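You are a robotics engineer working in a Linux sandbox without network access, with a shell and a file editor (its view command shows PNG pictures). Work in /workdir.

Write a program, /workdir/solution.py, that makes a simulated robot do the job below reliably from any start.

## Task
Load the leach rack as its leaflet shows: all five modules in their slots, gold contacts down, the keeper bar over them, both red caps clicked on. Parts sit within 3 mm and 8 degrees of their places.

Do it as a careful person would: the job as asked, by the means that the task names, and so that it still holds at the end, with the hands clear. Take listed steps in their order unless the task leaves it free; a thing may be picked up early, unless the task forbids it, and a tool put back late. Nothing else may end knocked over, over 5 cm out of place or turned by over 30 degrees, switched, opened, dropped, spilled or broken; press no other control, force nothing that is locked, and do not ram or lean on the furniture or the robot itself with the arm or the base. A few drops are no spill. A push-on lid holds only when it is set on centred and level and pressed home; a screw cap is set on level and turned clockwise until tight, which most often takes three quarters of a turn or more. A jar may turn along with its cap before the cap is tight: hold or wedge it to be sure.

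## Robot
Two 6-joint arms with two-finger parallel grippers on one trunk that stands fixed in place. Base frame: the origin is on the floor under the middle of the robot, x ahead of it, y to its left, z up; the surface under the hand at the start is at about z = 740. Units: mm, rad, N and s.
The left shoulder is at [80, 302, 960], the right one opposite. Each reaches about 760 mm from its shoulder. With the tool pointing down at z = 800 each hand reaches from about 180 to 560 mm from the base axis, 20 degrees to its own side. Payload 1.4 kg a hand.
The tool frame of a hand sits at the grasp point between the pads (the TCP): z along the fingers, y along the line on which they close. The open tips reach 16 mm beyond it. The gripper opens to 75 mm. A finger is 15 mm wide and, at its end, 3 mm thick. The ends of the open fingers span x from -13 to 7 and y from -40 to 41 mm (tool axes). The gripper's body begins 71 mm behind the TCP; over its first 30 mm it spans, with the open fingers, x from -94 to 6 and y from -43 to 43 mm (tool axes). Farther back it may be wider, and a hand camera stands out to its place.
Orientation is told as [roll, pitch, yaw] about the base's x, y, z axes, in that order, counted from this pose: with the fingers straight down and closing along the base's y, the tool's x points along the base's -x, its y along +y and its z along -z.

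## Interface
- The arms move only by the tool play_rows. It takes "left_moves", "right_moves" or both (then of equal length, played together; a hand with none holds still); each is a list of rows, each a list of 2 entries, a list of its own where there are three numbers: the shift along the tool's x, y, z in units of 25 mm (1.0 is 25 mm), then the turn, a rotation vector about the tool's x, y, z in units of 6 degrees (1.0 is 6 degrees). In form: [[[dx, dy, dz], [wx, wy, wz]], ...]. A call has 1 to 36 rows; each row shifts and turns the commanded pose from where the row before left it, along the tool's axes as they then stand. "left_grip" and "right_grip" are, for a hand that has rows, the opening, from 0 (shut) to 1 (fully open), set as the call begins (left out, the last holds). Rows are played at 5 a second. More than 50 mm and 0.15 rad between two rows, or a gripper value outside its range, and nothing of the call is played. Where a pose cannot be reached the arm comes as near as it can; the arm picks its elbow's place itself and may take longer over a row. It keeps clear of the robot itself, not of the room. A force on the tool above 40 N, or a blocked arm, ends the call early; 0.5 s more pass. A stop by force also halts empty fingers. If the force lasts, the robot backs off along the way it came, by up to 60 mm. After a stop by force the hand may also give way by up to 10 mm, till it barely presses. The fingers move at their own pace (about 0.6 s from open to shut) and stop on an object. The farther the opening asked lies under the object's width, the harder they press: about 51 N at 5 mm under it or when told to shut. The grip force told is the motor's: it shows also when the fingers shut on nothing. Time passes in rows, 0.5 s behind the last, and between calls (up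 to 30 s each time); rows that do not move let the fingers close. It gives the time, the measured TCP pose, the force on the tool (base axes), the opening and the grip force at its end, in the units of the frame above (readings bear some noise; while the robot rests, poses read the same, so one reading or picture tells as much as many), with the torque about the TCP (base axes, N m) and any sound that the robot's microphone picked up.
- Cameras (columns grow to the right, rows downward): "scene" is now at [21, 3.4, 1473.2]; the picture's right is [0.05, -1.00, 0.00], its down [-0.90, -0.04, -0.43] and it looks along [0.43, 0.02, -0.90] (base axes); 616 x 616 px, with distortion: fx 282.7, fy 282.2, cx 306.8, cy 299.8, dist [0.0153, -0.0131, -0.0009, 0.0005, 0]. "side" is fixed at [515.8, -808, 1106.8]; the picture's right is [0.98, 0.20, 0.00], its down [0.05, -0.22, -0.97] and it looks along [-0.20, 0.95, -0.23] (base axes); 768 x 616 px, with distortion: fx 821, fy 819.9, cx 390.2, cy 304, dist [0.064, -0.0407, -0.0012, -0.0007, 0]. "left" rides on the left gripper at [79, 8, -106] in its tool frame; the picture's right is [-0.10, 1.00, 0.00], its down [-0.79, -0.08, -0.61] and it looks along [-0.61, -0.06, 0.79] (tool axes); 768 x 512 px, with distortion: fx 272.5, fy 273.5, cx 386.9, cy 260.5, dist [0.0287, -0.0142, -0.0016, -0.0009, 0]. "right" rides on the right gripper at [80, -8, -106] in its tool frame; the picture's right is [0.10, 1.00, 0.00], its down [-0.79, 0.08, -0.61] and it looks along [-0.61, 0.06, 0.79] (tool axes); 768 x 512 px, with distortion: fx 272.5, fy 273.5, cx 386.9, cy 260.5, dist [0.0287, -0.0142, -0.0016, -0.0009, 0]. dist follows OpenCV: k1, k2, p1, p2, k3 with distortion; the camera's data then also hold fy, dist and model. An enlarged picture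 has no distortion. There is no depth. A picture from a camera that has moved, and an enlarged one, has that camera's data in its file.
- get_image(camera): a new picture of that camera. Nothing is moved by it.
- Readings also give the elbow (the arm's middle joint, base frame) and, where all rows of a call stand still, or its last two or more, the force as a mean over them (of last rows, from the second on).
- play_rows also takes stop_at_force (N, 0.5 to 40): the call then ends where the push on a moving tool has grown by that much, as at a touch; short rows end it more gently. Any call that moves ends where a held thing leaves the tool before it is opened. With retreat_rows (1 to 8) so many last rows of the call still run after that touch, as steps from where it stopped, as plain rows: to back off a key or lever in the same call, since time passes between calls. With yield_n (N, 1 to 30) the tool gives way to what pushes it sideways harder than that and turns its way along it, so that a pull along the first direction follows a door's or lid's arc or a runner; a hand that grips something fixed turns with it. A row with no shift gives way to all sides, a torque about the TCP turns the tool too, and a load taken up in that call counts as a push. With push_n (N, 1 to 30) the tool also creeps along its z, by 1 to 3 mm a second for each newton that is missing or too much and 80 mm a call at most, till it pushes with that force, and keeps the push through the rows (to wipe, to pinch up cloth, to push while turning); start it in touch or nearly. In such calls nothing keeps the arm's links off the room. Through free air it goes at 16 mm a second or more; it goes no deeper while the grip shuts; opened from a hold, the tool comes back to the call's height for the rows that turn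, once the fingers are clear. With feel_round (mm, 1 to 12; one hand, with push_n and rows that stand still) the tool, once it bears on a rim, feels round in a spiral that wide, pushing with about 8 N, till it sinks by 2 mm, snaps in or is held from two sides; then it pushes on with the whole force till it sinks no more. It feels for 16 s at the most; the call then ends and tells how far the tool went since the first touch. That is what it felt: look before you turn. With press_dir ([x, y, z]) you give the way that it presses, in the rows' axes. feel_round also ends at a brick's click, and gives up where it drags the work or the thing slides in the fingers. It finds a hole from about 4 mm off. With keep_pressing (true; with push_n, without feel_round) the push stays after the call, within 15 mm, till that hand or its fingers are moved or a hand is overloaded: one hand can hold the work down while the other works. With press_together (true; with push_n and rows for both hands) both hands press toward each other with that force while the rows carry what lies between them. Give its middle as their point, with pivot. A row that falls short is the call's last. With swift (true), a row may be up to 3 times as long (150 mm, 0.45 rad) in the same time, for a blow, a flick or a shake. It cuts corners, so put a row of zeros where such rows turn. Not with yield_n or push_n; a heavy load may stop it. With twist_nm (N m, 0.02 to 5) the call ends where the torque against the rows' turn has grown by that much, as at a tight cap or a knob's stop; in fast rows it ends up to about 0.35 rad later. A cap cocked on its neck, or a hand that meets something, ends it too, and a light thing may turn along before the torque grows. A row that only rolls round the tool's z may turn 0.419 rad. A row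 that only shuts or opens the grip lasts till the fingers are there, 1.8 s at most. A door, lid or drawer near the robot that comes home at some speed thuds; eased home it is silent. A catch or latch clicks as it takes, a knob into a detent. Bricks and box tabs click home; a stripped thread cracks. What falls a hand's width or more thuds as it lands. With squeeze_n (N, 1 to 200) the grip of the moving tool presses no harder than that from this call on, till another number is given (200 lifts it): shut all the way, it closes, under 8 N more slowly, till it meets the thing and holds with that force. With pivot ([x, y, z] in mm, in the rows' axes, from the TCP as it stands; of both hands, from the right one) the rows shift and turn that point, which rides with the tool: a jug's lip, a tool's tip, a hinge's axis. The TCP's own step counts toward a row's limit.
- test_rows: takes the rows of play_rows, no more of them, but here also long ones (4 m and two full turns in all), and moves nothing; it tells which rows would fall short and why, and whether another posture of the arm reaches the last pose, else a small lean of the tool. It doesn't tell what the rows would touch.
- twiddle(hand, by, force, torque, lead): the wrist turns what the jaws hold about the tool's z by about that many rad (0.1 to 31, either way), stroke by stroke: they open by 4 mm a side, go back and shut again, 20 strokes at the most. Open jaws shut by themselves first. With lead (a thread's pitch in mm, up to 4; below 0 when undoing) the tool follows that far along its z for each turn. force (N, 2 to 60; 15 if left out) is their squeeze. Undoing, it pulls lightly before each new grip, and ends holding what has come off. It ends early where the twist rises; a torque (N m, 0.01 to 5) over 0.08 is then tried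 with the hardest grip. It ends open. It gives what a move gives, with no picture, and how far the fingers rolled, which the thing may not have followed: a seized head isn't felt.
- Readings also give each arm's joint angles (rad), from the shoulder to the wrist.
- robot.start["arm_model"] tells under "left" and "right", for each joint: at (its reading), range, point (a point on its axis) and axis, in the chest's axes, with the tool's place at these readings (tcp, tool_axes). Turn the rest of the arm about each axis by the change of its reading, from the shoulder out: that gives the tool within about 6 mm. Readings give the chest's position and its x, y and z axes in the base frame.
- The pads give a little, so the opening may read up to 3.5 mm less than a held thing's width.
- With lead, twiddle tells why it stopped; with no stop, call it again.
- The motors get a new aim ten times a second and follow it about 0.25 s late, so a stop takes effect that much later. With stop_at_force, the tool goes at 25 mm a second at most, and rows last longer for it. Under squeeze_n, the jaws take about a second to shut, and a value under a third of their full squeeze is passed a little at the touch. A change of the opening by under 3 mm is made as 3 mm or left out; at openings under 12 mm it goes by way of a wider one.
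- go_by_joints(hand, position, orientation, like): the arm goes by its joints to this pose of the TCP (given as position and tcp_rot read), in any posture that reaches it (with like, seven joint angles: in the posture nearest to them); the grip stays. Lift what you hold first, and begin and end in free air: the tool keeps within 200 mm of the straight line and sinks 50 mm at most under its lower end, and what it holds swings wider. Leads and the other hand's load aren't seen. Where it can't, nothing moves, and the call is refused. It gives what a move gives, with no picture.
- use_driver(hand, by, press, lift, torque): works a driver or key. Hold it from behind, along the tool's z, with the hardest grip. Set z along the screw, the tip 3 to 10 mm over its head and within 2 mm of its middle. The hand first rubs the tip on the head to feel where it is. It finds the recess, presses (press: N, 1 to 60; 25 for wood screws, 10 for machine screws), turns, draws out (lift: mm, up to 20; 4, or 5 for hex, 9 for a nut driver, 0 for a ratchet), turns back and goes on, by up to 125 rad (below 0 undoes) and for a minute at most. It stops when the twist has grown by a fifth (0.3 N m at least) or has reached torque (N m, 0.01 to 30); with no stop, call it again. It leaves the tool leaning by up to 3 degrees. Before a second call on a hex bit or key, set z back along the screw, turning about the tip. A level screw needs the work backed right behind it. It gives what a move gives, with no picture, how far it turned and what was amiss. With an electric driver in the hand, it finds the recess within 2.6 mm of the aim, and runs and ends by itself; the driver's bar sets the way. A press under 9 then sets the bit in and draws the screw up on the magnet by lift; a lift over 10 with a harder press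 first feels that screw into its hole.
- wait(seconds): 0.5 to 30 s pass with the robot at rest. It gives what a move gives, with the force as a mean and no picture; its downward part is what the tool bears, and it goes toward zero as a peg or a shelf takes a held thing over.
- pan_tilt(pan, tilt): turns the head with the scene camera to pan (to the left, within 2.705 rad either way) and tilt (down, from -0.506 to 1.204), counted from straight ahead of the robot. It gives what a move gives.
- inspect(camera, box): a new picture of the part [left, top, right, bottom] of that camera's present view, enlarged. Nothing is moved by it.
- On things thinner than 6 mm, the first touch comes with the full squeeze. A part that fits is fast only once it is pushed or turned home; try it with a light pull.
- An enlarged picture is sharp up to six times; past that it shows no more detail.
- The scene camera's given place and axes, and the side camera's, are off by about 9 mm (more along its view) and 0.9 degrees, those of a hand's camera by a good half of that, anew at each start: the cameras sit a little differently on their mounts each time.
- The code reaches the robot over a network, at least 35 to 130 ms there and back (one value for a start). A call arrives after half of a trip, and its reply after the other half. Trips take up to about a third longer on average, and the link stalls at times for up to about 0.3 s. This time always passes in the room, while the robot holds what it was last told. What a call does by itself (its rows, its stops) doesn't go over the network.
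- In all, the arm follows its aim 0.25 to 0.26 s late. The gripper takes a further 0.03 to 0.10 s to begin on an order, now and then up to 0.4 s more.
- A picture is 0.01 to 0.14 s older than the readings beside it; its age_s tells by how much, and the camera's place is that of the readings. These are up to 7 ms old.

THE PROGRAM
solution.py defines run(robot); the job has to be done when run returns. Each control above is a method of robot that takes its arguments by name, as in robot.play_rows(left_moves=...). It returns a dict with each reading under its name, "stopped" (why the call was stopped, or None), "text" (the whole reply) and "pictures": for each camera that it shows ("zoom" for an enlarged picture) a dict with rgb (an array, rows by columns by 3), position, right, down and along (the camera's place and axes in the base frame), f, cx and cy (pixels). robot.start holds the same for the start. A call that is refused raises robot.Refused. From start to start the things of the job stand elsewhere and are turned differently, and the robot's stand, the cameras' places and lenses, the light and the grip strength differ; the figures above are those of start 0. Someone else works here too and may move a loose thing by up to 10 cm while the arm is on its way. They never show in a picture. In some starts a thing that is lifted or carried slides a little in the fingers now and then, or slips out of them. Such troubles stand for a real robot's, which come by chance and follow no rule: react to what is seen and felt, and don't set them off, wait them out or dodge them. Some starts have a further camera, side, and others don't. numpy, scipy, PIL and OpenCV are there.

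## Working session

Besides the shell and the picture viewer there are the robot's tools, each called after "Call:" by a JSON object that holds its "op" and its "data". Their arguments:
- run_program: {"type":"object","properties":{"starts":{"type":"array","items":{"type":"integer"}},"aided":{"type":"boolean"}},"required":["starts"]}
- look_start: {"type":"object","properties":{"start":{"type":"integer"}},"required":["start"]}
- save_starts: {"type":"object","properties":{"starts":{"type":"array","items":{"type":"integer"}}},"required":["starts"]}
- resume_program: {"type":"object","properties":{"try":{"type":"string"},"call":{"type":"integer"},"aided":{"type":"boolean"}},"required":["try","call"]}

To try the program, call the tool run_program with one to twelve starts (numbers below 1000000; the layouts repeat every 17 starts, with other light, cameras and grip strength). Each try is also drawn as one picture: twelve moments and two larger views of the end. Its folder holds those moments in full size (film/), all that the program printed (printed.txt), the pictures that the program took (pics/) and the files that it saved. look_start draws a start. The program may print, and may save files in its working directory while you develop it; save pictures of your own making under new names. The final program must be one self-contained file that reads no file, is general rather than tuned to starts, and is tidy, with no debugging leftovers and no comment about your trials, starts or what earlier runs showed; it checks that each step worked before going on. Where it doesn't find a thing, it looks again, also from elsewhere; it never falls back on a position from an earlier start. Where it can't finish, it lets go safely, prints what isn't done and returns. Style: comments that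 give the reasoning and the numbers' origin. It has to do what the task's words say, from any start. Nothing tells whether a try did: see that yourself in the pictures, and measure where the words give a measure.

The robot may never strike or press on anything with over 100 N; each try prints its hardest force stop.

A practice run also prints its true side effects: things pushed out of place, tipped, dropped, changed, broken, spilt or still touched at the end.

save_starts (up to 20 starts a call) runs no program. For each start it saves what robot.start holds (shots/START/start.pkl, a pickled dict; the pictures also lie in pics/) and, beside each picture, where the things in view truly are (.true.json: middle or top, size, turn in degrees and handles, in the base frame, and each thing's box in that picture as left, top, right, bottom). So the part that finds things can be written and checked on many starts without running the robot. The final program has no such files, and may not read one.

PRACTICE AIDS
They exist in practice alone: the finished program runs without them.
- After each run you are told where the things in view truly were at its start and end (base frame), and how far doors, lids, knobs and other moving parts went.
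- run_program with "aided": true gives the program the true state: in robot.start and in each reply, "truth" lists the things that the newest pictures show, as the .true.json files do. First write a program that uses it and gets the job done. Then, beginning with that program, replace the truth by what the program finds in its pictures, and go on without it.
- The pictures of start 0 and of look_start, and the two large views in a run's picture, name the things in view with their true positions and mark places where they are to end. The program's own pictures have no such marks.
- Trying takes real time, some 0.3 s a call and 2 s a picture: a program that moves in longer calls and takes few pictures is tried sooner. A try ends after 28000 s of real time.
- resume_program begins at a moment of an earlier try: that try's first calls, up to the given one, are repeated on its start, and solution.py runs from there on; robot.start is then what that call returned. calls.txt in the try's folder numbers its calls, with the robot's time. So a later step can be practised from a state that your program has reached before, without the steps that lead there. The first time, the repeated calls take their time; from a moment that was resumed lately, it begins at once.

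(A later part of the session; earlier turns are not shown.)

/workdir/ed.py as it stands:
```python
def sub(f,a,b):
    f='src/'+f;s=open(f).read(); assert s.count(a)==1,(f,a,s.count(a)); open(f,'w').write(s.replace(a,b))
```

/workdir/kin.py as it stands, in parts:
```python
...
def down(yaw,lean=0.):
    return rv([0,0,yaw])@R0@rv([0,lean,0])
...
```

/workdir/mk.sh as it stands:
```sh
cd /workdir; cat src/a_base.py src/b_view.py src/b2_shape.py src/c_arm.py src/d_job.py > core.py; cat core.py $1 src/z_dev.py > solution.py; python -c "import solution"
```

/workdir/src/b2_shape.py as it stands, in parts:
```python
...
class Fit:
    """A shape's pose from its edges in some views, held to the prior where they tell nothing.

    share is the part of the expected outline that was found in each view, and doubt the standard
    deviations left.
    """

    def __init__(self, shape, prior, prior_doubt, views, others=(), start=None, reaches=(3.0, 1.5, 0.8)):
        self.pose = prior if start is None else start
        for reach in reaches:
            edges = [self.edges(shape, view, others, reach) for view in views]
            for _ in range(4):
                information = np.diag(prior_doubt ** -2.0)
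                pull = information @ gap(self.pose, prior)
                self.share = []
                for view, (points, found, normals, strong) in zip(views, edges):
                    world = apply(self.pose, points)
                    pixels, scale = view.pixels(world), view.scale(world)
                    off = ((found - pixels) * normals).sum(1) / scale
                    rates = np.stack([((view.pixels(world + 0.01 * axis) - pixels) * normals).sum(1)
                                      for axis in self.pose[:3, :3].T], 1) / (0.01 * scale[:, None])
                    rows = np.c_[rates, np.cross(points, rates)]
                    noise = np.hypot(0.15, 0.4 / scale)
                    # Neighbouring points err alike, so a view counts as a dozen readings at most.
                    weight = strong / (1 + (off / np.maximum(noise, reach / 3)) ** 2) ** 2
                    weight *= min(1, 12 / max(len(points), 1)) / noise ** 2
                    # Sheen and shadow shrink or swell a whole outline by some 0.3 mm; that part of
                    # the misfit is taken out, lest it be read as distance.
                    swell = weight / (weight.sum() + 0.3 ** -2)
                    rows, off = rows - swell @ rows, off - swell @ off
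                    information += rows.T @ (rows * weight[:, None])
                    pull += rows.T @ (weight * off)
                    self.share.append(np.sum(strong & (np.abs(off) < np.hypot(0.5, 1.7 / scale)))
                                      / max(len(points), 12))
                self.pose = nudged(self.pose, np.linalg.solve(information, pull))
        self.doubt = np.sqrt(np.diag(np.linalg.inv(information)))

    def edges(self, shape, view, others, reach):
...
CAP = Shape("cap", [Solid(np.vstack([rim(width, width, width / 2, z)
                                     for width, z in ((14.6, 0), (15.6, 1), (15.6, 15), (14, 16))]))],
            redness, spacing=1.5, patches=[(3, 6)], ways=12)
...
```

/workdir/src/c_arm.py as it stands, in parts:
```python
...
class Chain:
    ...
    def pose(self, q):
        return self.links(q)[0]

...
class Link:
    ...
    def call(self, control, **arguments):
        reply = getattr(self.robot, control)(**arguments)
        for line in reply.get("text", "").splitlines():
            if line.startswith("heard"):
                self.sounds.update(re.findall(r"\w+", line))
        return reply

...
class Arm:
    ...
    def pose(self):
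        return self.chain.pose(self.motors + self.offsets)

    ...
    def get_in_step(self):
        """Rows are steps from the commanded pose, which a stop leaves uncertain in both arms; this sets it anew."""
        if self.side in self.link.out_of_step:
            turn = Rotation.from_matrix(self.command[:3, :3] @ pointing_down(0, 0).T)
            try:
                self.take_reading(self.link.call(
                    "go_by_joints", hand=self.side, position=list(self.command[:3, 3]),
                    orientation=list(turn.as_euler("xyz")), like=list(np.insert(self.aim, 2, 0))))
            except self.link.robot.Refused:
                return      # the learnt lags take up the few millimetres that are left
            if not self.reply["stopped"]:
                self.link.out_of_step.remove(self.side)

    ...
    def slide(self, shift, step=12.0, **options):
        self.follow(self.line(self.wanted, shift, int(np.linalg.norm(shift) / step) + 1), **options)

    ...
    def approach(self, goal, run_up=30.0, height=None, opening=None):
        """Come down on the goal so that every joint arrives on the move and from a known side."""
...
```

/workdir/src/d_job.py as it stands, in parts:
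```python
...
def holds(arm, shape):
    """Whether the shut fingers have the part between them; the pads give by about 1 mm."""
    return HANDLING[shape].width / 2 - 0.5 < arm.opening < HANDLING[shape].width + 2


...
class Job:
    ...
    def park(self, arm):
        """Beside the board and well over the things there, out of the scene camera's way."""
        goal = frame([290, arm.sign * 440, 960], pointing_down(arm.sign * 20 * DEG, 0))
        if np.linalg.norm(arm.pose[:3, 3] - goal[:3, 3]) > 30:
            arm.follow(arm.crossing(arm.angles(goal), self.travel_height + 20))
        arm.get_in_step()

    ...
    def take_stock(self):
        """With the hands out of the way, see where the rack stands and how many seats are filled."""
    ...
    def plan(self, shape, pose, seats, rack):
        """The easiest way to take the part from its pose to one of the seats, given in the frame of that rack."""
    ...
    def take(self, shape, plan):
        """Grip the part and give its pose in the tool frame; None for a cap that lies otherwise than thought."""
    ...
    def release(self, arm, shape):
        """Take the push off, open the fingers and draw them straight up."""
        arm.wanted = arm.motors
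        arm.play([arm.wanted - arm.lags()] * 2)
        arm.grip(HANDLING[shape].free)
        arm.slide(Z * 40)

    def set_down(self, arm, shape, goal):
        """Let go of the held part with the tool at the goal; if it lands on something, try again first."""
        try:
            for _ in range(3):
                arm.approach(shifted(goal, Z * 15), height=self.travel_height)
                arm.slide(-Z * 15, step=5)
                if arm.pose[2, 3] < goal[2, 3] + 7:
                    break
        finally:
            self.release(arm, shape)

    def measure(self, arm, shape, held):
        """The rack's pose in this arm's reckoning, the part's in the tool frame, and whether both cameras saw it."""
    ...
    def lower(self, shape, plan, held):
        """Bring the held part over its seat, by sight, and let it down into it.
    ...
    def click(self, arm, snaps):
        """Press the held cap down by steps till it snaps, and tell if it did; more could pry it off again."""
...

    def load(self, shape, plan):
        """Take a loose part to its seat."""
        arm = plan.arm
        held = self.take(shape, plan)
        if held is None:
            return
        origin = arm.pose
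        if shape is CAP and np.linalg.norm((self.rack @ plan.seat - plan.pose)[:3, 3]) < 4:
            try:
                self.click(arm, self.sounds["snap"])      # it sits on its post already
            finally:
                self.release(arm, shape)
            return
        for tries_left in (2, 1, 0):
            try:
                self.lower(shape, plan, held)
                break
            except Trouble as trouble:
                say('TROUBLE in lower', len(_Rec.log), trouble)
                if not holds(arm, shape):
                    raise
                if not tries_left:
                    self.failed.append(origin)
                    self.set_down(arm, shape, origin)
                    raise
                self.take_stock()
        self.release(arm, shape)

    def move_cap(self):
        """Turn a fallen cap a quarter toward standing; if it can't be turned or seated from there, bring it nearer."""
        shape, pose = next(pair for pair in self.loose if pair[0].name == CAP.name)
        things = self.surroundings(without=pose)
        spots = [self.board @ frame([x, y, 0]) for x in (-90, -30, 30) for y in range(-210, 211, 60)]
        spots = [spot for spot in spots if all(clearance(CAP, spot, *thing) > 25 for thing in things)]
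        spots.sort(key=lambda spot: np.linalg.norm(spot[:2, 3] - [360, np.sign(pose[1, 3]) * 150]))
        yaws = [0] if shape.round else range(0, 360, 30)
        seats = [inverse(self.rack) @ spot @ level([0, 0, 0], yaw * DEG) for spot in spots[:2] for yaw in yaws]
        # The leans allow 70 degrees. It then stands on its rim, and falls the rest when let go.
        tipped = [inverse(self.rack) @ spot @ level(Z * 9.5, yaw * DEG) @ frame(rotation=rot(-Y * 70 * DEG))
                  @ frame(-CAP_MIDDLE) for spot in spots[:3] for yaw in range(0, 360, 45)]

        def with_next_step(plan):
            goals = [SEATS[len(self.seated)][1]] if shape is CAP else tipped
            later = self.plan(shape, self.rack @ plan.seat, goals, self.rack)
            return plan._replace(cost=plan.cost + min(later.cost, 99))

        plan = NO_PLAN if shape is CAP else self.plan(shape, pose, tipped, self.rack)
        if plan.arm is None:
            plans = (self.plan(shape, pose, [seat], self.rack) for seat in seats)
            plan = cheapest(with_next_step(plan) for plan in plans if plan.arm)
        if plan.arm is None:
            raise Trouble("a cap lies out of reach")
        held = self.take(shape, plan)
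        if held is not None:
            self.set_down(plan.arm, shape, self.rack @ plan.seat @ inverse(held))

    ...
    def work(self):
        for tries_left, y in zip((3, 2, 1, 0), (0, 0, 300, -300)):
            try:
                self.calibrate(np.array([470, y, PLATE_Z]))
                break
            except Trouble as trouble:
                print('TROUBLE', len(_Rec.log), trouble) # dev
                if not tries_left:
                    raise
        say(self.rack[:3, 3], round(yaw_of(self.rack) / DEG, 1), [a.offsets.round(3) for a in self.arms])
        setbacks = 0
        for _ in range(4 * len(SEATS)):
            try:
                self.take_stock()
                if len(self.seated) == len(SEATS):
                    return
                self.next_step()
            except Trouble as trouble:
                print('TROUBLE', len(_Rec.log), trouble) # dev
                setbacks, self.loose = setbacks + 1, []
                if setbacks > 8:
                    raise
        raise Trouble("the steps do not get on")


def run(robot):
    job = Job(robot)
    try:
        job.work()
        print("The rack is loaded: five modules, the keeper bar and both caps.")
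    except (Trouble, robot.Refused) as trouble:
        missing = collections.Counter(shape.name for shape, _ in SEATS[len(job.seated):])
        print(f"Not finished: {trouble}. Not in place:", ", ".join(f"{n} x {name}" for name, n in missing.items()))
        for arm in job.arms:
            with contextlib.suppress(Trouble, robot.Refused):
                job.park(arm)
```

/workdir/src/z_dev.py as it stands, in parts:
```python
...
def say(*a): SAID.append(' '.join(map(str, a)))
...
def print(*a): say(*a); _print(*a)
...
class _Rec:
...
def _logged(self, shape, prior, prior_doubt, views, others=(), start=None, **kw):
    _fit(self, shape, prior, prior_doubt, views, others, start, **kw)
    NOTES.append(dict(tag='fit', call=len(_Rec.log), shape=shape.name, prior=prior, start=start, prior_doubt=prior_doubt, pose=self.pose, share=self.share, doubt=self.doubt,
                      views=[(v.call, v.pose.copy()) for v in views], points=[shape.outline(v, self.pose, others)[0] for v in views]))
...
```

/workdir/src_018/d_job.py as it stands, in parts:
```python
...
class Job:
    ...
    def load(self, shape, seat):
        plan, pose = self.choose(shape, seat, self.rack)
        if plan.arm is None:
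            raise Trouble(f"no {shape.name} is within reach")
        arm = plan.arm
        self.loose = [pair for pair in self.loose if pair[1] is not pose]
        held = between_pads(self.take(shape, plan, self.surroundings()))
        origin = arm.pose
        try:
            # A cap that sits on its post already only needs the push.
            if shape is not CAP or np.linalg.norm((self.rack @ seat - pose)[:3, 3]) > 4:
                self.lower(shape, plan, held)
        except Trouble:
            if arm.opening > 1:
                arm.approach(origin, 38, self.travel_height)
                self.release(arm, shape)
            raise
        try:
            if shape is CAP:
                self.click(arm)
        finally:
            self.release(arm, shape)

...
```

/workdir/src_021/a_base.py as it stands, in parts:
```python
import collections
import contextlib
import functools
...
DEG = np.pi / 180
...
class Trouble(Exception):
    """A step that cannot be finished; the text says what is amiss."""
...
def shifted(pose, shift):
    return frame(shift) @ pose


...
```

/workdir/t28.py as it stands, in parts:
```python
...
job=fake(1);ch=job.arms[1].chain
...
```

```bash
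cd /workdir && cp -r src src_028 && python - <<'E'
from ed import sub
s=open('src/d_job.py').read()
a=s.index('    def load(self, shape, plan):');b=s.index('    def move_cap(self):')
s=s[:a]+'''    def seat(self, shape, plan, held):
        """Lower the held part into its seat; after a failure, stand back, look at the rack anew and try again."""
        for tries_left in (2, 1, 0):
            try:
                return self.lower(shape, plan, held)
            except Trouble as trouble:
                if not tries_left or not holds(plan.arm, shape):
                    raise
                print(f"Trying again: {trouble}.")
                say('TROUBLE in lower', len(_Rec.log), trouble)
                self.take_stock()

    def load(self, shape, plan):
        """Take a loose part to its seat, or else put it back."""
        arm = plan.arm
        held = self.take(shape, plan)
        if held is None:
            return
        origin = arm.pose
        try:
            if shape is CAP and np.linalg.norm((self.rack @ plan.seat - plan.pose)[:3, 3]) < 4:
                self.click(arm, self.sounds["snap"])      # it sits on its post already
            else:
                self.seat(shape, plan, held)
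        except Trouble:
            if holds(arm, shape):
                self.failed.append(origin)
                self.set_down(arm, shape, origin)
            raise
        self.release(arm, shape)

'''+s[b:]
open('src/d_job.py','w').write(s)
sub('d_job.py','''        try:
            for _ in range(3):
                arm.approach(shifted(goal, Z * 15), height=self.travel_height)
                arm.slide(-Z * 15, step=5)
                if arm.pose[2, 3] < goal[2, 3] + 7:
                    break
        finally:
            self.release(arm, shape)
''','''        for _ in range(3):
            with contextlib.suppress(Trouble):
                arm.approach(shifted(goal, Z * 15), height=self.travel_height)
                arm.slide(-Z * 15, step=5)
            if np.linalg.norm((arm.pose - goal)[:3, 3]) < 8:
                break
        self.release(arm, shape)
''')
sub('d_job.py','''                print('TROUBLE', len(_Rec.log), trouble) # dev
                if not tries_left:
                    raise
''','''                say('TROUBLE', len(_Rec.log), trouble)
                if not tries_left:
                    raise
                print(f"Trying again: {trouble}.")
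''')
sub('d_job.py','''                print('TROUBLE', len(_Rec.log), trouble) # dev
                setbacks, self.loose = setbacks + 1, []
                if setbacks > 8:
                    raise
''','''                say('TROUBLE', len(_Rec.log), trouble)
                setbacks, self.loose = setbacks + 1, []
                if setbacks > 8:
                    raise
                print(f"Trying again: {trouble}.")
''')
sub('d_job.py','''    except (Trouble, robot.Refused) as trouble:''','''    except Trouble as trouble:''')
sub('d_job.py','''contextlib.suppress(Trouble, robot.Refused)''','''contextlib.suppress(Trouble)''')
sub('c_arm.py','''        reply = getattr(self.robot, control)(**arguments)
''','''        try:
            reply = getattr(self.robot, control)(**arguments)
        except self.robot.Refused as refusal:
            raise Trouble(f"{control} was refused: {refusal}") from refusal
''')
sub('c_arm.py','''            except self.link.robot.Refused:
''','''            except Trouble:
''')
E
cat > final.sh <<'E'
cd /workdir; cat src/a_base.py src/b_view.py src/b2_shape.py src/c_arm.py src/d_job.py | grep -v "say(" > final.py; python -c "import final"
E
sh final.sh; wc final.py; awk 'length>118{print FILENAME": "FNR": "length}' final.py; python -m pyflakes final.py 2>&1 | head; grep -n "Refused" src/*.py
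```

```text
 1470  9320 74676 final.py
final.py: 633: 119
final.py: 1343: 119
python3.13: No module named pyflakes
src/c_arm.py:66:        except self.robot.Refused as refusal:
src/z_dev.py:17:    def __init__(s, r): s._r = r; s.start = r.start; s.Refused = r.Refused; s.truth = r.start.get('truth')
```

```bash
cd /workdir && python - <<'E'
from ed import sub
sub('c_arm.py','''        try:
            reply = getattr(self.robot, control)(**arguments)
        except self.robot.Refused as refusal:
            raise Trouble(f"{control} was refused: {refusal}") from refusal
''','''        reply = getattr(self.robot, control)(**arguments)
''')
sub('c_arm.py','''            except Trouble:
''','''            except self.link.robot.Refused:
''')
sub('d_job.py','''        print("The rack is loaded: five modules, the keeper bar and both caps.")
    except Trouble as trouble:''','''        print("The rack is loaded: five modules, the keeper bar and both caps.")
    except (Trouble, robot.Refused) as trouble:''')
sub('d_job.py','''            with contextlib.suppress(Trouble):
                job.park(arm)''','''            with contextlib.suppress(Trouble, robot.Refused):
                job.park(arm)''')
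sub('a_base.py','''import collections
''','''"""Load the leach rack in the leaflet's order: three long modules, two short ones, the keeper bar, two caps.

The arms' readings are off by millimetres and degrees, and a slot leaves about one millimetre, so
all is done by sight. Models of the parts are fitted to the edges in the pictures. Looks at the
rack first tie arms and cameras together. Then each part is found by its colour, measured from
near by, gripped, held over its seat until the cameras agree that it is in line, and let down.
After each step the scene camera counts what sits in the rack, and the first empty seat is next.

Lengths are in mm and angles in rad, unless they are multiplied by DEG.
"""
import collections
''')
sub('b2_shape.py','''    share is the part of the expected outline that was found in each view, and doubt the standard
    deviations left.
''','''    share is the part of the expected outline that was found in each view.
''')
sub('b2_shape.py','''        self.doubt = np.sqrt(np.diag(np.linalg.inv(information)))
''','')
sub('z_dev.py',' doubt=self.doubt,','')
E
grep -n "\.doubt" src/*.py; sh mk.sh; sh final.sh; cat > unused.py <<'E'
import ast,collections,sys
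src=open('final.py').read();t=ast.parse(src)
loads=collections.Counter();stores={}
for n in ast.walk(t):
    if isinstance(n,ast.Name): 
        if isinstance(n.ctx,ast.Load): loads[n.id]+=1
        else: stores[n.id]=n.lineno
    elif isinstance(n,ast.Attribute):
        if isinstance(n.ctx,ast.Load): loads[n.attr]+=1
        else: stores[n.attr]=n.lineno
    elif isinstance(n,(ast.FunctionDef,ast.ClassDef)): stores[n.name]=n.lineno
    elif isinstance(n,ast.alias): stores[n.asname or n.name]=0
print({k:v for k,v in stores.items() if not loads[k]})
for f in ast.walk(t):
    if isinstance(f,ast.FunctionDef):
        L={n.id for n in ast.walk(f) if isinstance(n,ast.Name) and isinstance(n.ctx,ast.Load)}
        S={n.id for n in ast.walk(f) if isinstance(n,ast.Name) and isinstance(n.ctx,ast.Store)}|{a.arg for a in f.args.args}
        u=S-L-{'_','self'}
        if u: print(f.name,u)
E
python unused.py
```

```text
{'run': 1465, '__init__': 916, '_': 1079}
```

Call:
{"op": "run_program", "data": {"starts": [200,201,202,203,204,205,206,207,208,209,210,211]}}

```text
start 200: the program ran to its end; ended at 350 s after 215 calls; force stops 0; side effects: none; picture: runs/029_start200/film.png
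truly, at the start (base frame, mm): scrap module middle [390.0, 105.0, 764.0], turned 0.0 degrees; laptop scrap module middle [430.0, -160.0, 763.0], turned 0.0 degrees; scrap module middle [390.0, 150.0, 764.0], turned 0.0 degrees; laptop scrap module middle [430.0, -205.0, 763.0], turned 0.0 degrees; scrap module middle [390.0, 195.0, 764.0], turned 0.0 degrees; keeper bar middle [420.0, -262.0, 762.0], turned -90.0 degrees; post cap middle [286.0, -151.0, 756.0], turned -66.0 degrees; post cap middle [237.0, -111.0, 748.0], turned 97.0 degrees; rack kit board middle [390.0, -30.0, 749.0], turned -90.0 degrees; leach rack middle [420.0, -30.0, 776.0], turned -90.0 degrees; blue scrub top middle [420.0, 435.0, 758.0], its own corners (two of the hem, then the upper outer ends) [[337.0, 631.0, 742.0], [204.0, 280.0, 741.0], [513.0, 214.0, 741.0], [481.0, 713.0, 747.0]], the middle of its top edge [535.0, 435.0, 752.0], 38% lying open; leach rack leaflet middle [661.0, -13.0, 873.0], turned -89.0 degrees; folded scrub top middle [409.0, -474.0, 769.0], turned -89.0 degrees; folded scrub top middle [426.0, -469.0, 749.0], turned -91.0 degrees
truly, at the end (base frame, mm): scrap module middle [464.0, -30.0, 772.0], turned 90.0 degrees; laptop scrap module middle [442.0, -30.0, 772.0], turned 90.0 degrees; scrap module middle [420.0, -31.0, 772.0], turned -90.0 degrees; laptop scrap module middle [398.0, -30.0, 772.0], turned 90.0 degrees; scrap module middle [376.0, -31.0, 772.0], turned -90.0 degrees; keeper bar middle [419.0, -31.0, 802.0], turned -90.0 degrees; post cap middle [488.0, -30.0, 804.0], turned -131.0 degrees; post cap middle [352.0, -30.0, 804.0], turned 110.0 degrees; folded scrub top middle [409.0, -474.0, 769.0], turned -89.0 degrees; folded scrub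 top middle [426.0, -469.0, 749.0], turned -91.0 degrees; blue scrub top middle [420.0, 435.0, 758.0], its own corners (two of the hem, then the upper outer ends) [[337.0, 631.0, 742.0], [204.0, 280.0, 741.0], [512.0, 214.0, 740.0], [481.0, 713.0, 747.0]], the middle of its top edge [535.0, 435.0, 752.0], 38% lying open
The rack is loaded: five modules, the keeper bar and both caps.

start 201: the program ran to its end; ended at 348 s after 215 calls; force stops 0; side effects: none; picture: runs/029_start201/film.png
truly, at the start (base frame, mm): scrap module middle [440.0, 5.0, 764.0], turned 0.0 degrees; laptop scrap module middle [480.0, -260.0, 763.0], turned 0.0 degrees; scrap module middle [440.0, 50.0, 764.0], turned 0.0 degrees; laptop scrap module middle [480.0, -305.0, 763.0], turned 0.0 degrees; scrap module middle [440.0, 95.0, 764.0], turned 0.0 degrees; keeper bar middle [470.0, -362.0, 762.0], turned -90.0 degrees; post cap middle [329.0, 43.0, 757.0], turned -137.0 degrees; post cap middle [551.0, -309.0, 756.0], turned -28.0 degrees; folded scrub top middle [459.0, -574.0, 769.0], turned -89.0 degrees; folded scrub top middle [476.0, -569.0, 749.0], turned -91.0 degrees; blue scrub top middle [470.0, 335.0, 758.0], its own corners (two of the hem, then the upper outer ends) [[387.0, 531.0, 742.0], [254.0, 180.0, 741.0], [563.0, 114.0, 741.0], [531.0, 613.0, 747.0]], the middle of its top edge [585.0, 336.0, 752.0], 38% lying open; rack kit board middle [440.0, -130.0, 749.0], turned -90.0 degrees; leach rack middle [470.0, -130.0, 776.0], turned -90.0 degrees
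truly, at the end (base frame, mm): scrap module middle [514.0, -130.0, 771.0], turned 90.0 degrees; laptop scrap module middle [448.0, -130.0, 771.0], turned 90.0 degrees; scrap module middle [470.0, -130.0, 771.0], turned 90.0 degrees; laptop scrap module middle [492.0, -130.0, 771.0], turned 90.0 degrees; scrap module middle [426.0, -130.0, 771.0], turned 90.0 degrees; keeper bar middle [470.0, -130.0, 801.0], turned -90.0 degrees; post cap middle [538.0, -130.0, 804.0], turned 158.0 degrees; post cap middle [402.0, -130.0, 804.0], turned 9.0 degrees; folded scrub top middle [459.0, -574.0, 769.0], turned -89.0 degrees; blue scrub top middle [470.0, 335.0, 758.0], its own corners (two of the hem, then the upper outer ends) [[387.0, 531.0, 742.0], [254.0, 180.0, 741.0], [562.0, 114.0, 740.0], [531.0, 613.0, 747.0]], the middle of its top edge [585.0, 336.0, 752.0], 38% lying open; folded scrub top middle [476.0, -569.0, 749.0], turned -91.0 degrees; rack kit board middle [440.0, -130.0, 749.0], turned -90.0 degrees; leach rack middle [470.0, -130.0, 776.0], turned -90.0 degrees
The rack is loaded: five modules, the keeper bar and both caps.

start 202: the program ran to its end; ended at 367 s after 225 calls; force stops 0; side effects: none; picture: runs/029_start202/film.png
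truly, at the start (base frame, mm): scrap module middle [440.0, 205.0, 764.0], turned 0.0 degrees; laptop scrap module middle [480.0, -60.0, 763.0], turned 0.0 degrees; scrap module middle [440.0, 250.0, 764.0], turned 0.0 degrees; laptop scrap module middle [480.0, -105.0, 763.0], turned 0.0 degrees; scrap module middle [440.0, 295.0, 764.0], turned 0.0 degrees; keeper bar middle [470.0, -162.0, 762.0], turned -90.0 degrees; post cap middle [412.0, -41.0, 756.0], turned -77.0 degrees; post cap middle [350.0, 1.0, 756.0], turned -84.0 degrees; folded scrub top middle [459.0, -374.0, 769.0], turned -89.0 degrees; folded scrub top middle [476.0, -369.0, 749.0], turned -91.0 degrees; rack kit board middle [440.0, 70.0, 749.0], turned -90.0 degrees; leach rack middle [470.0, 70.0, 776.0], turned -90.0 degrees; blue scrub top middle [470.0, 535.0, 758.0], its own corners (two of the hem, then the upper outer ends) [[387.0, 731.0, 742.0], [254.0, 380.0, 741.0], [563.0, 314.0, 741.0], [531.0, 813.0, 747.0]], the middle of its top edge [585.0, 535.0, 752.0], 38% lying open
truly, at the end (base frame, mm): scrap module middle [514.0, 69.0, 771.0], turned -90.0 degrees; laptop scrap module middle [492.0, 71.0, 771.0], turned -90.0 degrees; scrap module middle [470.0, 69.0, 771.0], turned -90.0 degrees; laptop scrap module middle [448.0, 70.0, 771.0], turned 90.0 degrees; scrap module middle [426.0, 71.0, 771.0], turned -90.0 degrees; keeper bar middle [470.0, 70.0, 801.0], turned -90.0 degrees; post cap middle [402.0, 70.0, 804.0], turned -73.0 degrees; post cap middle [538.0, 70.0, 804.0], turned 6.0 degrees; folded scrub top middle [459.0, -374.0, 769.0], turned -89.0 degrees; blue scrub top middle [470.0, 535.0, 758.0], its own corners (two of the hem, then the upper outer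 ends) [[387.0, 731.0, 742.0], [254.0, 380.0, 741.0], [562.0, 313.0, 740.0], [531.0, 813.0, 747.0]], the middle of its top edge [585.0, 535.0, 752.0], 38% lying open; folded scrub top middle [476.0, -369.0, 749.0], turned -91.0 degrees; rack kit board middle [440.0, 70.0, 749.0], turned -90.0 degrees
The rack is loaded: five modules, the keeper bar and both caps.

start 203: the program ran to its end; ended at 339 s after 208 calls; force stops 0; side effects: none; picture: runs/029_start203/film.png
truly, at the start (base frame, mm): scrap module middle [390.0, 155.0, 764.0], turned 0.0 degrees; laptop scrap module middle [430.0, -110.0, 763.0], turned 0.0 degrees; scrap module middle [390.0, 200.0, 764.0], turned 0.0 degrees; laptop scrap module middle [430.0, -155.0, 763.0], turned 0.0 degrees; scrap module middle [390.0, 245.0, 764.0], turned 0.0 degrees; keeper bar middle [420.0, -212.0, 762.0], turned -90.0 degrees; post cap middle [292.0, 11.0, 756.0], turned -36.0 degrees; post cap middle [408.0, -79.0, 756.0], turned 70.0 degrees; rack kit board middle [390.0, 20.0, 749.0], turned -90.0 degrees; leach rack middle [420.0, 20.0, 776.0], turned -90.0 degrees; blue scrub top middle [420.0, 485.0, 758.0], its own corners (two of the hem, then the upper outer ends) [[337.0, 681.0, 742.0], [204.0, 330.0, 741.0], [513.0, 264.0, 741.0], [481.0, 763.0, 747.0]], the middle of its top edge [535.0, 486.0, 752.0], 38% lying open; leach rack leaflet middle [661.0, 16.0, 873.0], turned -90.0 degrees
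truly, at the end (base frame, mm): scrap module middle [464.0, 20.0, 772.0], turned -90.0 degrees; laptop scrap module middle [398.0, 20.0, 772.0], turned 90.0 degrees; scrap module middle [420.0, 19.0, 772.0], turned -90.0 degrees; laptop scrap module middle [442.0, 20.0, 772.0], turned 90.0 degrees; scrap module middle [376.0, 19.0, 772.0], turned -90.0 degrees; keeper bar middle [420.0, 20.0, 802.0], turned -90.0 degrees; post cap middle [488.0, 20.0, 804.0], turned 52.0 degrees; post cap middle [352.0, 20.0, 804.0], turned 74.0 degrees; folded scrub top middle [409.0, -424.0, 769.0], turned -89.0 degrees; blue scrub top middle [420.0, 485.0, 758.0], its own corners (two of the hem, then the upper outer ends) [[337.0, 681.0, 742.0], [204.0, 330.0, 741.0], [513.0, 264.0, 740.0], [481.0, 763.0, 747.0]], the middle of its top edge [535.0, 486.0, 752.0], 38% lying open; folded scrub top middle [426.0, -419.0, 749.0], turned -91.0 degrees; green scrub top middle [667.0, 505.0, 757.0], its own corners (two of the hem, then the upper outer ends) [[889.0, 312.0, 742.0], [825.0, 689.0, 742.0], [561.0, 778.0, 747.0], [575.0, 301.0, 744.0]], the middle of its top edge [552.0, 515.0, 742.0], 37% lying open
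The rack is loaded: five modules, the keeper bar and both caps.

start 204: the program ran to its end; ended at 362 s after 228 calls; force stops 0; side effects: none; picture: runs/029_start204/film.png
truly, at the start (base frame, mm): scrap module middle [390.0, 205.0, 764.0], turned 0.0 degrees; laptop scrap module middle [430.0, -60.0, 763.0], turned 0.0 degrees; scrap module middle [390.0, 250.0, 764.0], turned 0.0 degrees; laptop scrap module middle [430.0, -105.0, 763.0], turned 0.0 degrees; scrap module middle [390.0, 295.0, 764.0], turned 0.0 degrees; keeper bar middle [275.0, -80.0, 762.0], turned -7.0 degrees; post cap middle [358.0, -68.0, 756.0], turned 126.0 degrees; post cap middle [308.0, 134.0, 757.0], turned 171.0 degrees; folded scrub top middle [409.0, -374.0, 769.0], turned -89.0 degrees; folded scrub top middle [426.0, -369.0, 749.0], turned -91.0 degrees; rack kit board middle [390.0, 70.0, 749.0], turned -90.0 degrees; leach rack middle [420.0, 70.0, 776.0], turned -90.0 degrees; blue scrub top middle [420.0, 535.0, 758.0], its own corners (two of the hem, then the upper outer ends) [[337.0, 731.0, 742.0], [204.0, 380.0, 741.0], [513.0, 314.0, 741.0], [481.0, 813.0, 747.0]], the middle of its top edge [535.0, 535.0, 752.0], 38% lying open
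truly, at the end (base frame, mm): scrap module middle [464.0, 69.0, 771.0], turned -90.0 degrees; laptop scrap module middle [442.0, 70.0, 771.0], turned -90.0 degrees; scrap module middle [420.0, 70.0, 771.0], turned -90.0 degrees; laptop scrap module middle [398.0, 70.0, 771.0], turned 90.0 degrees; scrap module middle [376.0, 69.0, 771.0], turned -90.0 degrees; keeper bar middle [419.0, 69.0, 801.0], turned 90.0 degrees; post cap middle [488.0, 70.0, 804.0], turned 162.0 degrees; post cap middle [352.0, 70.0, 804.0], turned -113.0 degrees; folded scrub top middle [409.0, -374.0, 769.0], turned -89.0 degrees; blue scrub top middle [420.0, 535.0, 758.0], its own corners (two of the hem, then the upper outer ends) [[337.0, 731.0, 742.0], [204.0, 380.0, 741.0], [512.0, 314.0, 740.0], [481.0, 813.0, 747.0]], the middle of its top edge [535.0, 535.0, 752.0], 38% lying open; folded scrub top middle [426.0, -369.0, 749.0], turned -91.0 degrees; rack kit board middle [390.0, 70.0, 749.0], turned -90.0 degrees; leach rack middle [420.0, 70.0, 776.0], turned -90.0 degrees
The rack is loaded: five modules, the keeper bar and both caps.

start 205: the program ran to its end; ended at 536 s after 270 calls; force stops 0; side effects: none; picture: runs/029_start205/film.png
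truly, at the start (base frame, mm): scrap module middle [490.0, 55.0, 764.0], turned 0.0 degrees; laptop scrap module middle [530.0, -210.0, 763.0], turned 0.0 degrees; scrap module middle [490.0, 100.0, 764.0], turned 0.0 degrees; laptop scrap module middle [530.0, -255.0, 763.0], turned 0.0 degrees; scrap module middle [490.0, 145.0, 764.0], turned 0.0 degrees; keeper bar middle [343.0, -215.0, 760.0], turned 23.0 degrees; post cap middle [643.0, -287.0, 748.0], turned -87.0 degrees; post cap middle [445.0, -289.0, 756.0], turned -164.0 degrees; folded scrub top middle [509.0, -524.0, 769.0], turned -89.0 degrees; folded scrub top middle [526.0, -519.0, 749.0], turned -91.0 degrees; rack kit board middle [490.0, -80.0, 749.0], turned -90.0 degrees; leach rack middle [520.0, -80.0, 776.0], turned -90.0 degrees; blue scrub top middle [520.0, 385.0, 758.0], its own corners (two of the hem, then the upper outer ends) [[437.0, 581.0, 742.0], [304.0, 230.0, 741.0], [613.0, 164.0, 741.0], [581.0, 663.0, 747.0]], the middle of its top edge [635.0, 385.0, 752.0], 38% lying open
truly, at the end (base frame, mm): scrap module middle [564.0, -81.0, 771.0], turned 90.0 degrees; laptop scrap module middle [498.0, -81.0, 771.0], turned 90.0 degrees; scrap module middle [520.0, -81.0, 771.0], turned 90.0 degrees; laptop scrap module middle [542.0, -81.0, 771.0], turned 90.0 degrees; scrap module middle [476.0, -81.0, 771.0], turned -90.0 degrees; keeper bar middle [519.0, -81.0, 801.0], turned -90.0 degrees; post cap middle [452.0, -80.0, 804.0], turned -11.0 degrees; post cap middle [588.0, -80.0, 804.0], turned -91.0 degrees; folded scrub top middle [509.0, -524.0, 769.0], turned -89.0 degrees; folded scrub top middle [526.0, -519.0, 749.0], turned -91.0 degrees; blue scrub top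 middle [520.0, 385.0, 758.0], its own corners (two of the hem, then the upper outer ends) [[437.0, 581.0, 742.0], [304.0, 230.0, 741.0], [612.0, 164.0, 740.0], [581.0, 663.0, 747.0]], the middle of its top edge [635.0, 385.0, 752.0], 38% lying open
The rack is loaded: five modules, the keeper bar and both caps.

start 206: the program ran to its end; ended at 336 s after 201 calls; force stops 0; side effects: none; picture: runs/029_start206/film.png
truly, at the start (base frame, mm): scrap module middle [440.0, 105.0, 764.0], turned 0.0 degrees; laptop scrap module middle [480.0, -160.0, 763.0], turned 0.0 degrees; scrap module middle [440.0, 150.0, 764.0], turned 0.0 degrees; laptop scrap module middle [480.0, -205.0, 763.0], turned 0.0 degrees; scrap module middle [440.0, 195.0, 764.0], turned 0.0 degrees; keeper bar middle [470.0, -262.0, 762.0], turned -90.0 degrees; post cap middle [355.0, 33.0, 757.0], turned 178.0 degrees; post cap middle [321.0, -119.0, 756.0], turned 122.0 degrees; folded scrub top middle [459.0, -474.0, 769.0], turned -89.0 degrees; folded scrub top middle [476.0, -469.0, 749.0], turned -91.0 degrees; blue scrub top middle [470.0, 435.0, 758.0], its own corners (two of the hem, then the upper outer ends) [[387.0, 631.0, 742.0], [254.0, 280.0, 741.0], [563.0, 214.0, 741.0], [531.0, 713.0, 747.0]], the middle of its top edge [585.0, 436.0, 752.0], 38% lying open; rack kit board middle [440.0, -30.0, 749.0], turned -90.0 degrees; leach rack middle [470.0, -30.0, 776.0], turned -90.0 degrees
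truly, at the end (base frame, mm): scrap module middle [514.0, -31.0, 771.0], turned 90.0 degrees; laptop scrap module middle [492.0, -31.0, 771.0], turned 90.0 degrees; scrap module middle [470.0, -30.0, 771.0], turned -90.0 degrees; laptop scrap module middle [448.0, -30.0, 771.0], turned 90.0 degrees; scrap module middle [426.0, -30.0, 771.0], turned -90.0 degrees; keeper bar middle [470.0, -30.0, 801.0], turned -90.0 degrees; post cap middle [538.0, -30.0, 804.0], turned -154.0 degrees; post cap middle [402.0, -30.0, 804.0], turned -170.0 degrees; folded scrub top middle [459.0, -474.0, 769.0], turned -89.0 degrees; folded scrub top middle [476.0, -469.0, 749.0], turned -91.0 degrees; blue scrub top middle [470.0, 435.0, 758.0], its own corners (two of the hem, then the upper outer ends) [[387.0, 631.0, 742.0], [254.0, 280.0, 741.0], [562.0, 214.0, 740.0], [531.0, 713.0, 747.0]], the middle of its top edge [585.0, 436.0, 752.0], 38% lying open
The rack is loaded: five modules, the keeper bar and both caps.

start 207: the program ran to its end; ended at 450 s after 271 calls; force stops 0; side effects: none; picture: runs/029_start207/film.png
truly, at the start (base frame, mm): scrap module middle [540.0, 155.0, 764.0], turned 0.0 degrees; laptop scrap module middle [580.0, -110.0, 763.0], turned 0.0 degrees; scrap module middle [540.0, 200.0, 764.0], turned 0.0 degrees; laptop scrap module middle [580.0, -155.0, 763.0], turned 0.0 degrees; scrap module middle [540.0, 245.0, 764.0], turned 0.0 degrees; keeper bar middle [462.0, -157.0, 762.0], turned -50.0 degrees; post cap middle [424.0, -73.0, 756.0], turned 140.0 degrees; post cap middle [669.0, -88.0, 756.0], turned -89.0 degrees; folded scrub top middle [559.0, -424.0, 769.0], turned -89.0 degrees; folded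 scrub top middle [576.0, -419.0, 749.0], turned -91.0 degrees; rack kit board middle [540.0, 20.0, 749.0], turned -90.0 degrees; leach rack middle [570.0, 20.0, 776.0], turned -90.0 degrees; blue scrub top middle [570.0, 485.0, 758.0], its own corners (two of the hem, then the upper outer ends) [[487.0, 681.0, 742.0], [354.0, 330.0, 741.0], [662.0, 264.0, 741.0], [631.0, 763.0, 747.0]], the middle of its top edge [685.0, 486.0, 752.0], 38% lying open
truly, at the end (base frame, mm): scrap module middle [576.0, 20.0, 772.0], turned -91.0 degrees; laptop scrap module middle [510.0, 21.0, 772.0], turned 89.0 degrees; scrap module middle [487.0, 21.0, 772.0], turned -91.0 degrees; laptop scrap module middle [553.0, 20.0, 772.0], turned 89.0 degrees; scrap module middle [531.0, 21.0, 772.0], turned -91.0 degrees; keeper bar middle [532.0, 20.0, 802.0], turned -91.0 degrees; post cap middle [599.0, 19.0, 804.0], turned 168.0 degrees; post cap middle [463.0, 22.0, 804.0], turned -116.0 degrees; folded scrub top middle [559.0, -424.0, 769.0], turned -89.0 degrees; blue scrub top middle [570.0, 485.0, 758.0], its own corners (two of the hem, then the upper outer ends) [[487.0, 681.0, 742.0], [354.0, 330.0, 741.0], [662.0, 264.0, 740.0], [631.0, 763.0, 747.0]], the middle of its top edge [685.0, 486.0, 752.0], 38% lying open; folded scrub top middle [576.0, -419.0, 749.0], turned -91.0 degrees
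The rack is loaded: five modules, the keeper bar and both caps.

start 208: the program ran to its end; ended at 382 s after 239 calls; force stops 0; side effects: none; picture: runs/029_start208/film.png
truly, at the start (base frame, mm): scrap module middle [440.0, 155.0, 764.0], turned 0.0 degrees; laptop scrap module middle [480.0, -110.0, 763.0], turned 0.0 degrees; scrap module middle [440.0, 200.0, 764.0], turned 0.0 degrees; laptop scrap module middle [480.0, -155.0, 763.0], turned 0.0 degrees; scrap module middle [440.0, 245.0, 764.0], turned 0.0 degrees; keeper bar middle [440.0, -208.0, 762.0], turned 86.0 degrees; post cap middle [402.0, -157.0, 756.0], turned 174.0 degrees; post cap middle [308.0, -21.0, 756.0], turned 44.0 degrees; folded scrub top middle [459.0, -424.0, 769.0], turned -89.0 degrees; folded scrub top middle [476.0, -419.0, 749.0], turned -91.0 degrees; blue scrub top middle [470.0, 485.0, 758.0], its own corners (two of the hem, then the upper outer ends) [[387.0, 681.0, 742.0], [254.0, 330.0, 741.0], [563.0, 264.0, 741.0], [531.0, 763.0, 747.0]], the middle of its top edge [585.0, 485.0, 752.0], 38% lying open; rack kit board middle [440.0, 20.0, 749.0], turned -90.0 degrees; leach rack middle [470.0, 20.0, 776.0], turned -90.0 degrees
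truly, at the end (base frame, mm): scrap module middle [514.0, 20.0, 772.0], turned -90.0 degrees; laptop scrap module middle [492.0, 20.0, 772.0], turned 90.0 degrees; scrap module middle [470.0, 20.0, 772.0], turned -90.0 degrees; laptop scrap module middle [448.0, 20.0, 772.0], turned 90.0 degrees; scrap module middle [426.0, 20.0, 772.0], turned -90.0 degrees; keeper bar middle [470.0, 19.0, 802.0], turned 90.0 degrees; post cap middle [402.0, 20.0, 804.0], turned 120.0 degrees; post cap middle [538.0, 20.0, 804.0], turned 152.0 degrees; folded scrub top middle [459.0, -424.0, 769.0], turned -89.0 degrees; folded scrub top middle [476.0, -419.0, 749.0], turned -91.0 degrees; blue scrub top middle [470.0, 485.0, 758.0], its own corners (two of the hem, then the upper outer ends) [[387.0, 681.0, 742.0], [254.0, 330.0, 741.0], [561.0, 263.0, 740.0], [531.0, 763.0, 747.0]], the middle of its top edge [585.0, 485.0, 752.0], 38% lying open
The rack is loaded: five modules, the keeper bar and both caps.

start 209: the program ran to its end; ended at 375 s after 217 calls; force stops 0; side effects: none; picture: runs/029_start209/film.png
truly, at the start (base frame, mm): scrap module middle [490.0, 55.0, 764.0], turned 0.0 degrees; laptop scrap module middle [530.0, -210.0, 763.0], turned 0.0 degrees; scrap module middle [490.0, 100.0, 764.0], turned 0.0 degrees; laptop scrap module middle [530.0, -255.0, 763.0], turned 0.0 degrees; scrap module middle [490.0, 145.0, 764.0], turned 0.0 degrees; keeper bar middle [520.0, -312.0, 762.0], turned -90.0 degrees; post cap middle [361.0, -302.0, 756.0], turned -145.0 degrees; post cap middle [414.0, -37.0, 757.0], turned 154.0 degrees; blue scrub top middle [520.0, 385.0, 758.0], its own corners (two of the hem, then the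 upper outer ends) [[437.0, 581.0, 742.0], [304.0, 230.0, 741.0], [613.0, 164.0, 741.0], [581.0, 663.0, 747.0]], the middle of its top edge [635.0, 385.0, 752.0], 38% lying open; folded scrub top middle [509.0, -524.0, 769.0], turned -89.0 degrees; folded scrub top middle [526.0, -519.0, 749.0], turned -91.0 degrees
truly, at the end (base frame, mm): scrap module middle [564.0, -80.0, 771.0], turned 90.0 degrees; laptop scrap module middle [498.0, -80.0, 771.0], turned 90.0 degrees; scrap module middle [520.0, -81.0, 771.0], turned 90.0 degrees; laptop scrap module middle [542.0, -81.0, 771.0], turned 90.0 degrees; scrap module middle [476.0, -80.0, 771.0], turned -90.0 degrees; keeper bar middle [521.0, -80.0, 801.0], turned -90.0 degrees; post cap middle [452.0, -80.0, 804.0], turned 172.0 degrees; post cap middle [588.0, -80.0, 804.0], turned -175.0 degrees; folded scrub top middle [509.0, -524.0, 769.0], turned -89.0 degrees; blue scrub top middle [520.0, 385.0, 758.0], its own corners (two of the hem, then the upper outer ends) [[437.0, 581.0, 742.0], [304.0, 230.0, 741.0], [612.0, 164.0, 740.0], [581.0, 663.0, 747.0]], the middle of its top edge [635.0, 385.0, 752.0], 38% lying open; folded scrub top middle [526.0, -519.0, 749.0], turned -91.0 degrees
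The rack is loaded: five modules, the keeper bar and both caps.

start 210: the program ran to its end; ended at 327 s after 197 calls; force stops 0; side effects: none; picture: runs/029_start210/film.png
truly, at the start (base frame, mm): scrap module middle [390.0, 55.0, 764.0], turned 0.0 degrees; laptop scrap module middle [430.0, -210.0, 763.0], turned 0.0 degrees; scrap module middle [390.0, 100.0, 764.0], turned 0.0 degrees; laptop scrap module middle [430.0, -255.0, 763.0], turned 0.0 degrees; scrap module middle [390.0, 145.0, 764.0], turned 0.0 degrees; keeper bar middle [420.0, -312.0, 762.0], turned -90.0 degrees; post cap middle [307.0, -83.0, 756.0], turned -99.0 degrees; post cap middle [492.0, 23.0, 757.0], turned 171.0 degrees; rack kit board middle [390.0, -80.0, 749.0], turned -90.0 degrees; leach rack middle [420.0, -80.0, 776.0], turned -90.0 degrees; blue scrub top middle [420.0, 385.0, 758.0], its own corners (two of the hem, then the upper outer ends) [[337.0, 581.0, 742.0], [204.0, 230.0, 741.0], [513.0, 164.0, 741.0], [481.0, 663.0, 747.0]], the middle of its top edge [535.0, 385.0, 752.0], 38% lying open; leach rack leaflet middle [691.0, -43.0, 873.0], turned -91.0 degrees
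truly, at the end (base frame, mm): scrap module middle [464.0, -80.0, 771.0], turned 90.0 degrees; laptop scrap module middle [442.0, -81.0, 771.0], turned 90.0 degrees; scrap module middle [420.0, -81.0, 771.0], turned 90.0 degrees; laptop scrap module middle [398.0, -80.0, 771.0], turned 90.0 degrees; scrap module middle [376.0, -80.0, 771.0], turned -90.0 degrees; keeper bar middle [421.0, -81.0, 801.0], turned -90.0 degrees; post cap middle [352.0, -80.0, 804.0], turned -157.0 degrees; post cap middle [488.0, -80.0, 804.0], turned 169.0 degrees; folded scrub top middle [409.0, -524.0, 769.0], turned -89.0 degrees; folded scrub top middle [426.0, -519.0, 749.0], turned -91.0 degrees; blue scrub top middle [420.0, 385.0, 758.0], its own corners (two of the hem, then the upper outer ends) [[337.0, 581.0, 742.0], [204.0, 230.0, 741.0], [512.0, 163.0, 740.0], [481.0, 663.0, 747.0]], the middle of its top edge [535.0, 385.0, 752.0], 38% lying open; rack kit board middle [390.0, -80.0, 749.0], turned -90.0 degrees; leach rack middle [420.0, -80.0, 776.0], turned -90.0 degrees
The rack is loaded: five modules, the keeper bar and both caps.

start 211: the program ran to its end; ended at 353 s after 217 calls; force stops 0; side effects: none; picture: runs/029_start211/film.png
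truly, at the start (base frame, mm): scrap module middle [390.0, 55.0, 764.0], turned 0.0 degrees; laptop scrap module middle [430.0, -210.0, 763.0], turned 0.0 degrees; scrap module middle [390.0, 100.0, 764.0], turned 0.0 degrees; laptop scrap module middle [430.0, -255.0, 763.0], turned 0.0 degrees; scrap module middle [390.0, 145.0, 764.0], turned 0.0 degrees; keeper bar middle [420.0, -312.0, 762.0], turned -90.0 degrees; post cap middle [512.0, 20.0, 757.0], turned 178.0 degrees; post cap middle [305.0, 2.0, 757.0], turned 110.0 degrees; rack kit board middle [390.0, -80.0, 749.0], turned -90.0 degrees; leach rack middle [420.0, -80.0, 776.0], turned -90.0 degrees; blue scrub top middle [420.0, 385.0, 758.0], its own corners (two of the hem, then the upper outer ends) [[337.0, 581.0, 742.0], [204.0, 230.0, 741.0], [513.0, 164.0, 741.0], [481.0, 663.0, 747.0]], the middle of its top edge [535.0, 385.0, 752.0], 38% lying open; leach rack leaflet middle [641.0, -70.0, 873.0], turned -89.0 degrees; green scrub top middle [667.0, 404.0, 757.0], its own corners (two of the hem, then the upper outer ends) [[889.0, 212.0, 742.0], [825.0, 588.0, 742.0], [562.0, 677.0, 747.0], [575.0, 200.0, 744.0]], the middle of its top edge [552.0, 414.0, 742.0], 37% lying open
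truly, at the end (base frame, mm): scrap module middle [464.0, -80.0, 771.0], turned 90.0 degrees; laptop scrap module middle [442.0, -81.0, 771.0], turned 90.0 degrees; scrap module middle [420.0, -80.0, 771.0], turned -90.0 degrees; laptop scrap module middle [398.0, -81.0, 771.0], turned 90.0 degrees; scrap module middle [376.0, -81.0, 771.0], turned -90.0 degrees; keeper bar middle [421.0, -80.0, 801.0], turned -90.0 degrees; post cap middle [352.0, -80.0, 804.0], turned 175.0 degrees; post cap middle [488.0, -80.0, 804.0], turned 110.0 degrees; blue scrub top middle [420.0, 385.0, 758.0], its own corners (two of the hem, then the upper outer ends) [[337.0, 581.0, 742.0], [204.0, 230.0, 741.0], [512.0, 163.0, 740.0], [481.0, 663.0, 747.0]], the middle of its top edge [535.0, 385.0, 752.0], 38% lying open; folded scrub top middle [409.0, -524.0, 769.0], turned -89.0 degrees; folded scrub top middle [426.0, -519.0, 749.0], turned -91.0 degrees; green scrub top middle [667.0, 404.0, 757.0], its own corners (two of the hem, then the upper outer ends) [[889.0, 212.0, 742.0], [825.0, 588.0, 742.0], [562.0, 677.0, 747.0], [575.0, 200.0, 744.0]], the middle of its top edge [552.0, 414.0, 742.0], 37% lying open; rack kit board middle [390.0, -80.0, 749.0], turned -90.0 degrees; leach rack middle [420.0, -80.0, 776.0], turned -90.0 degrees
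The rack is loaded: five modules, the keeper bar and both caps.
```

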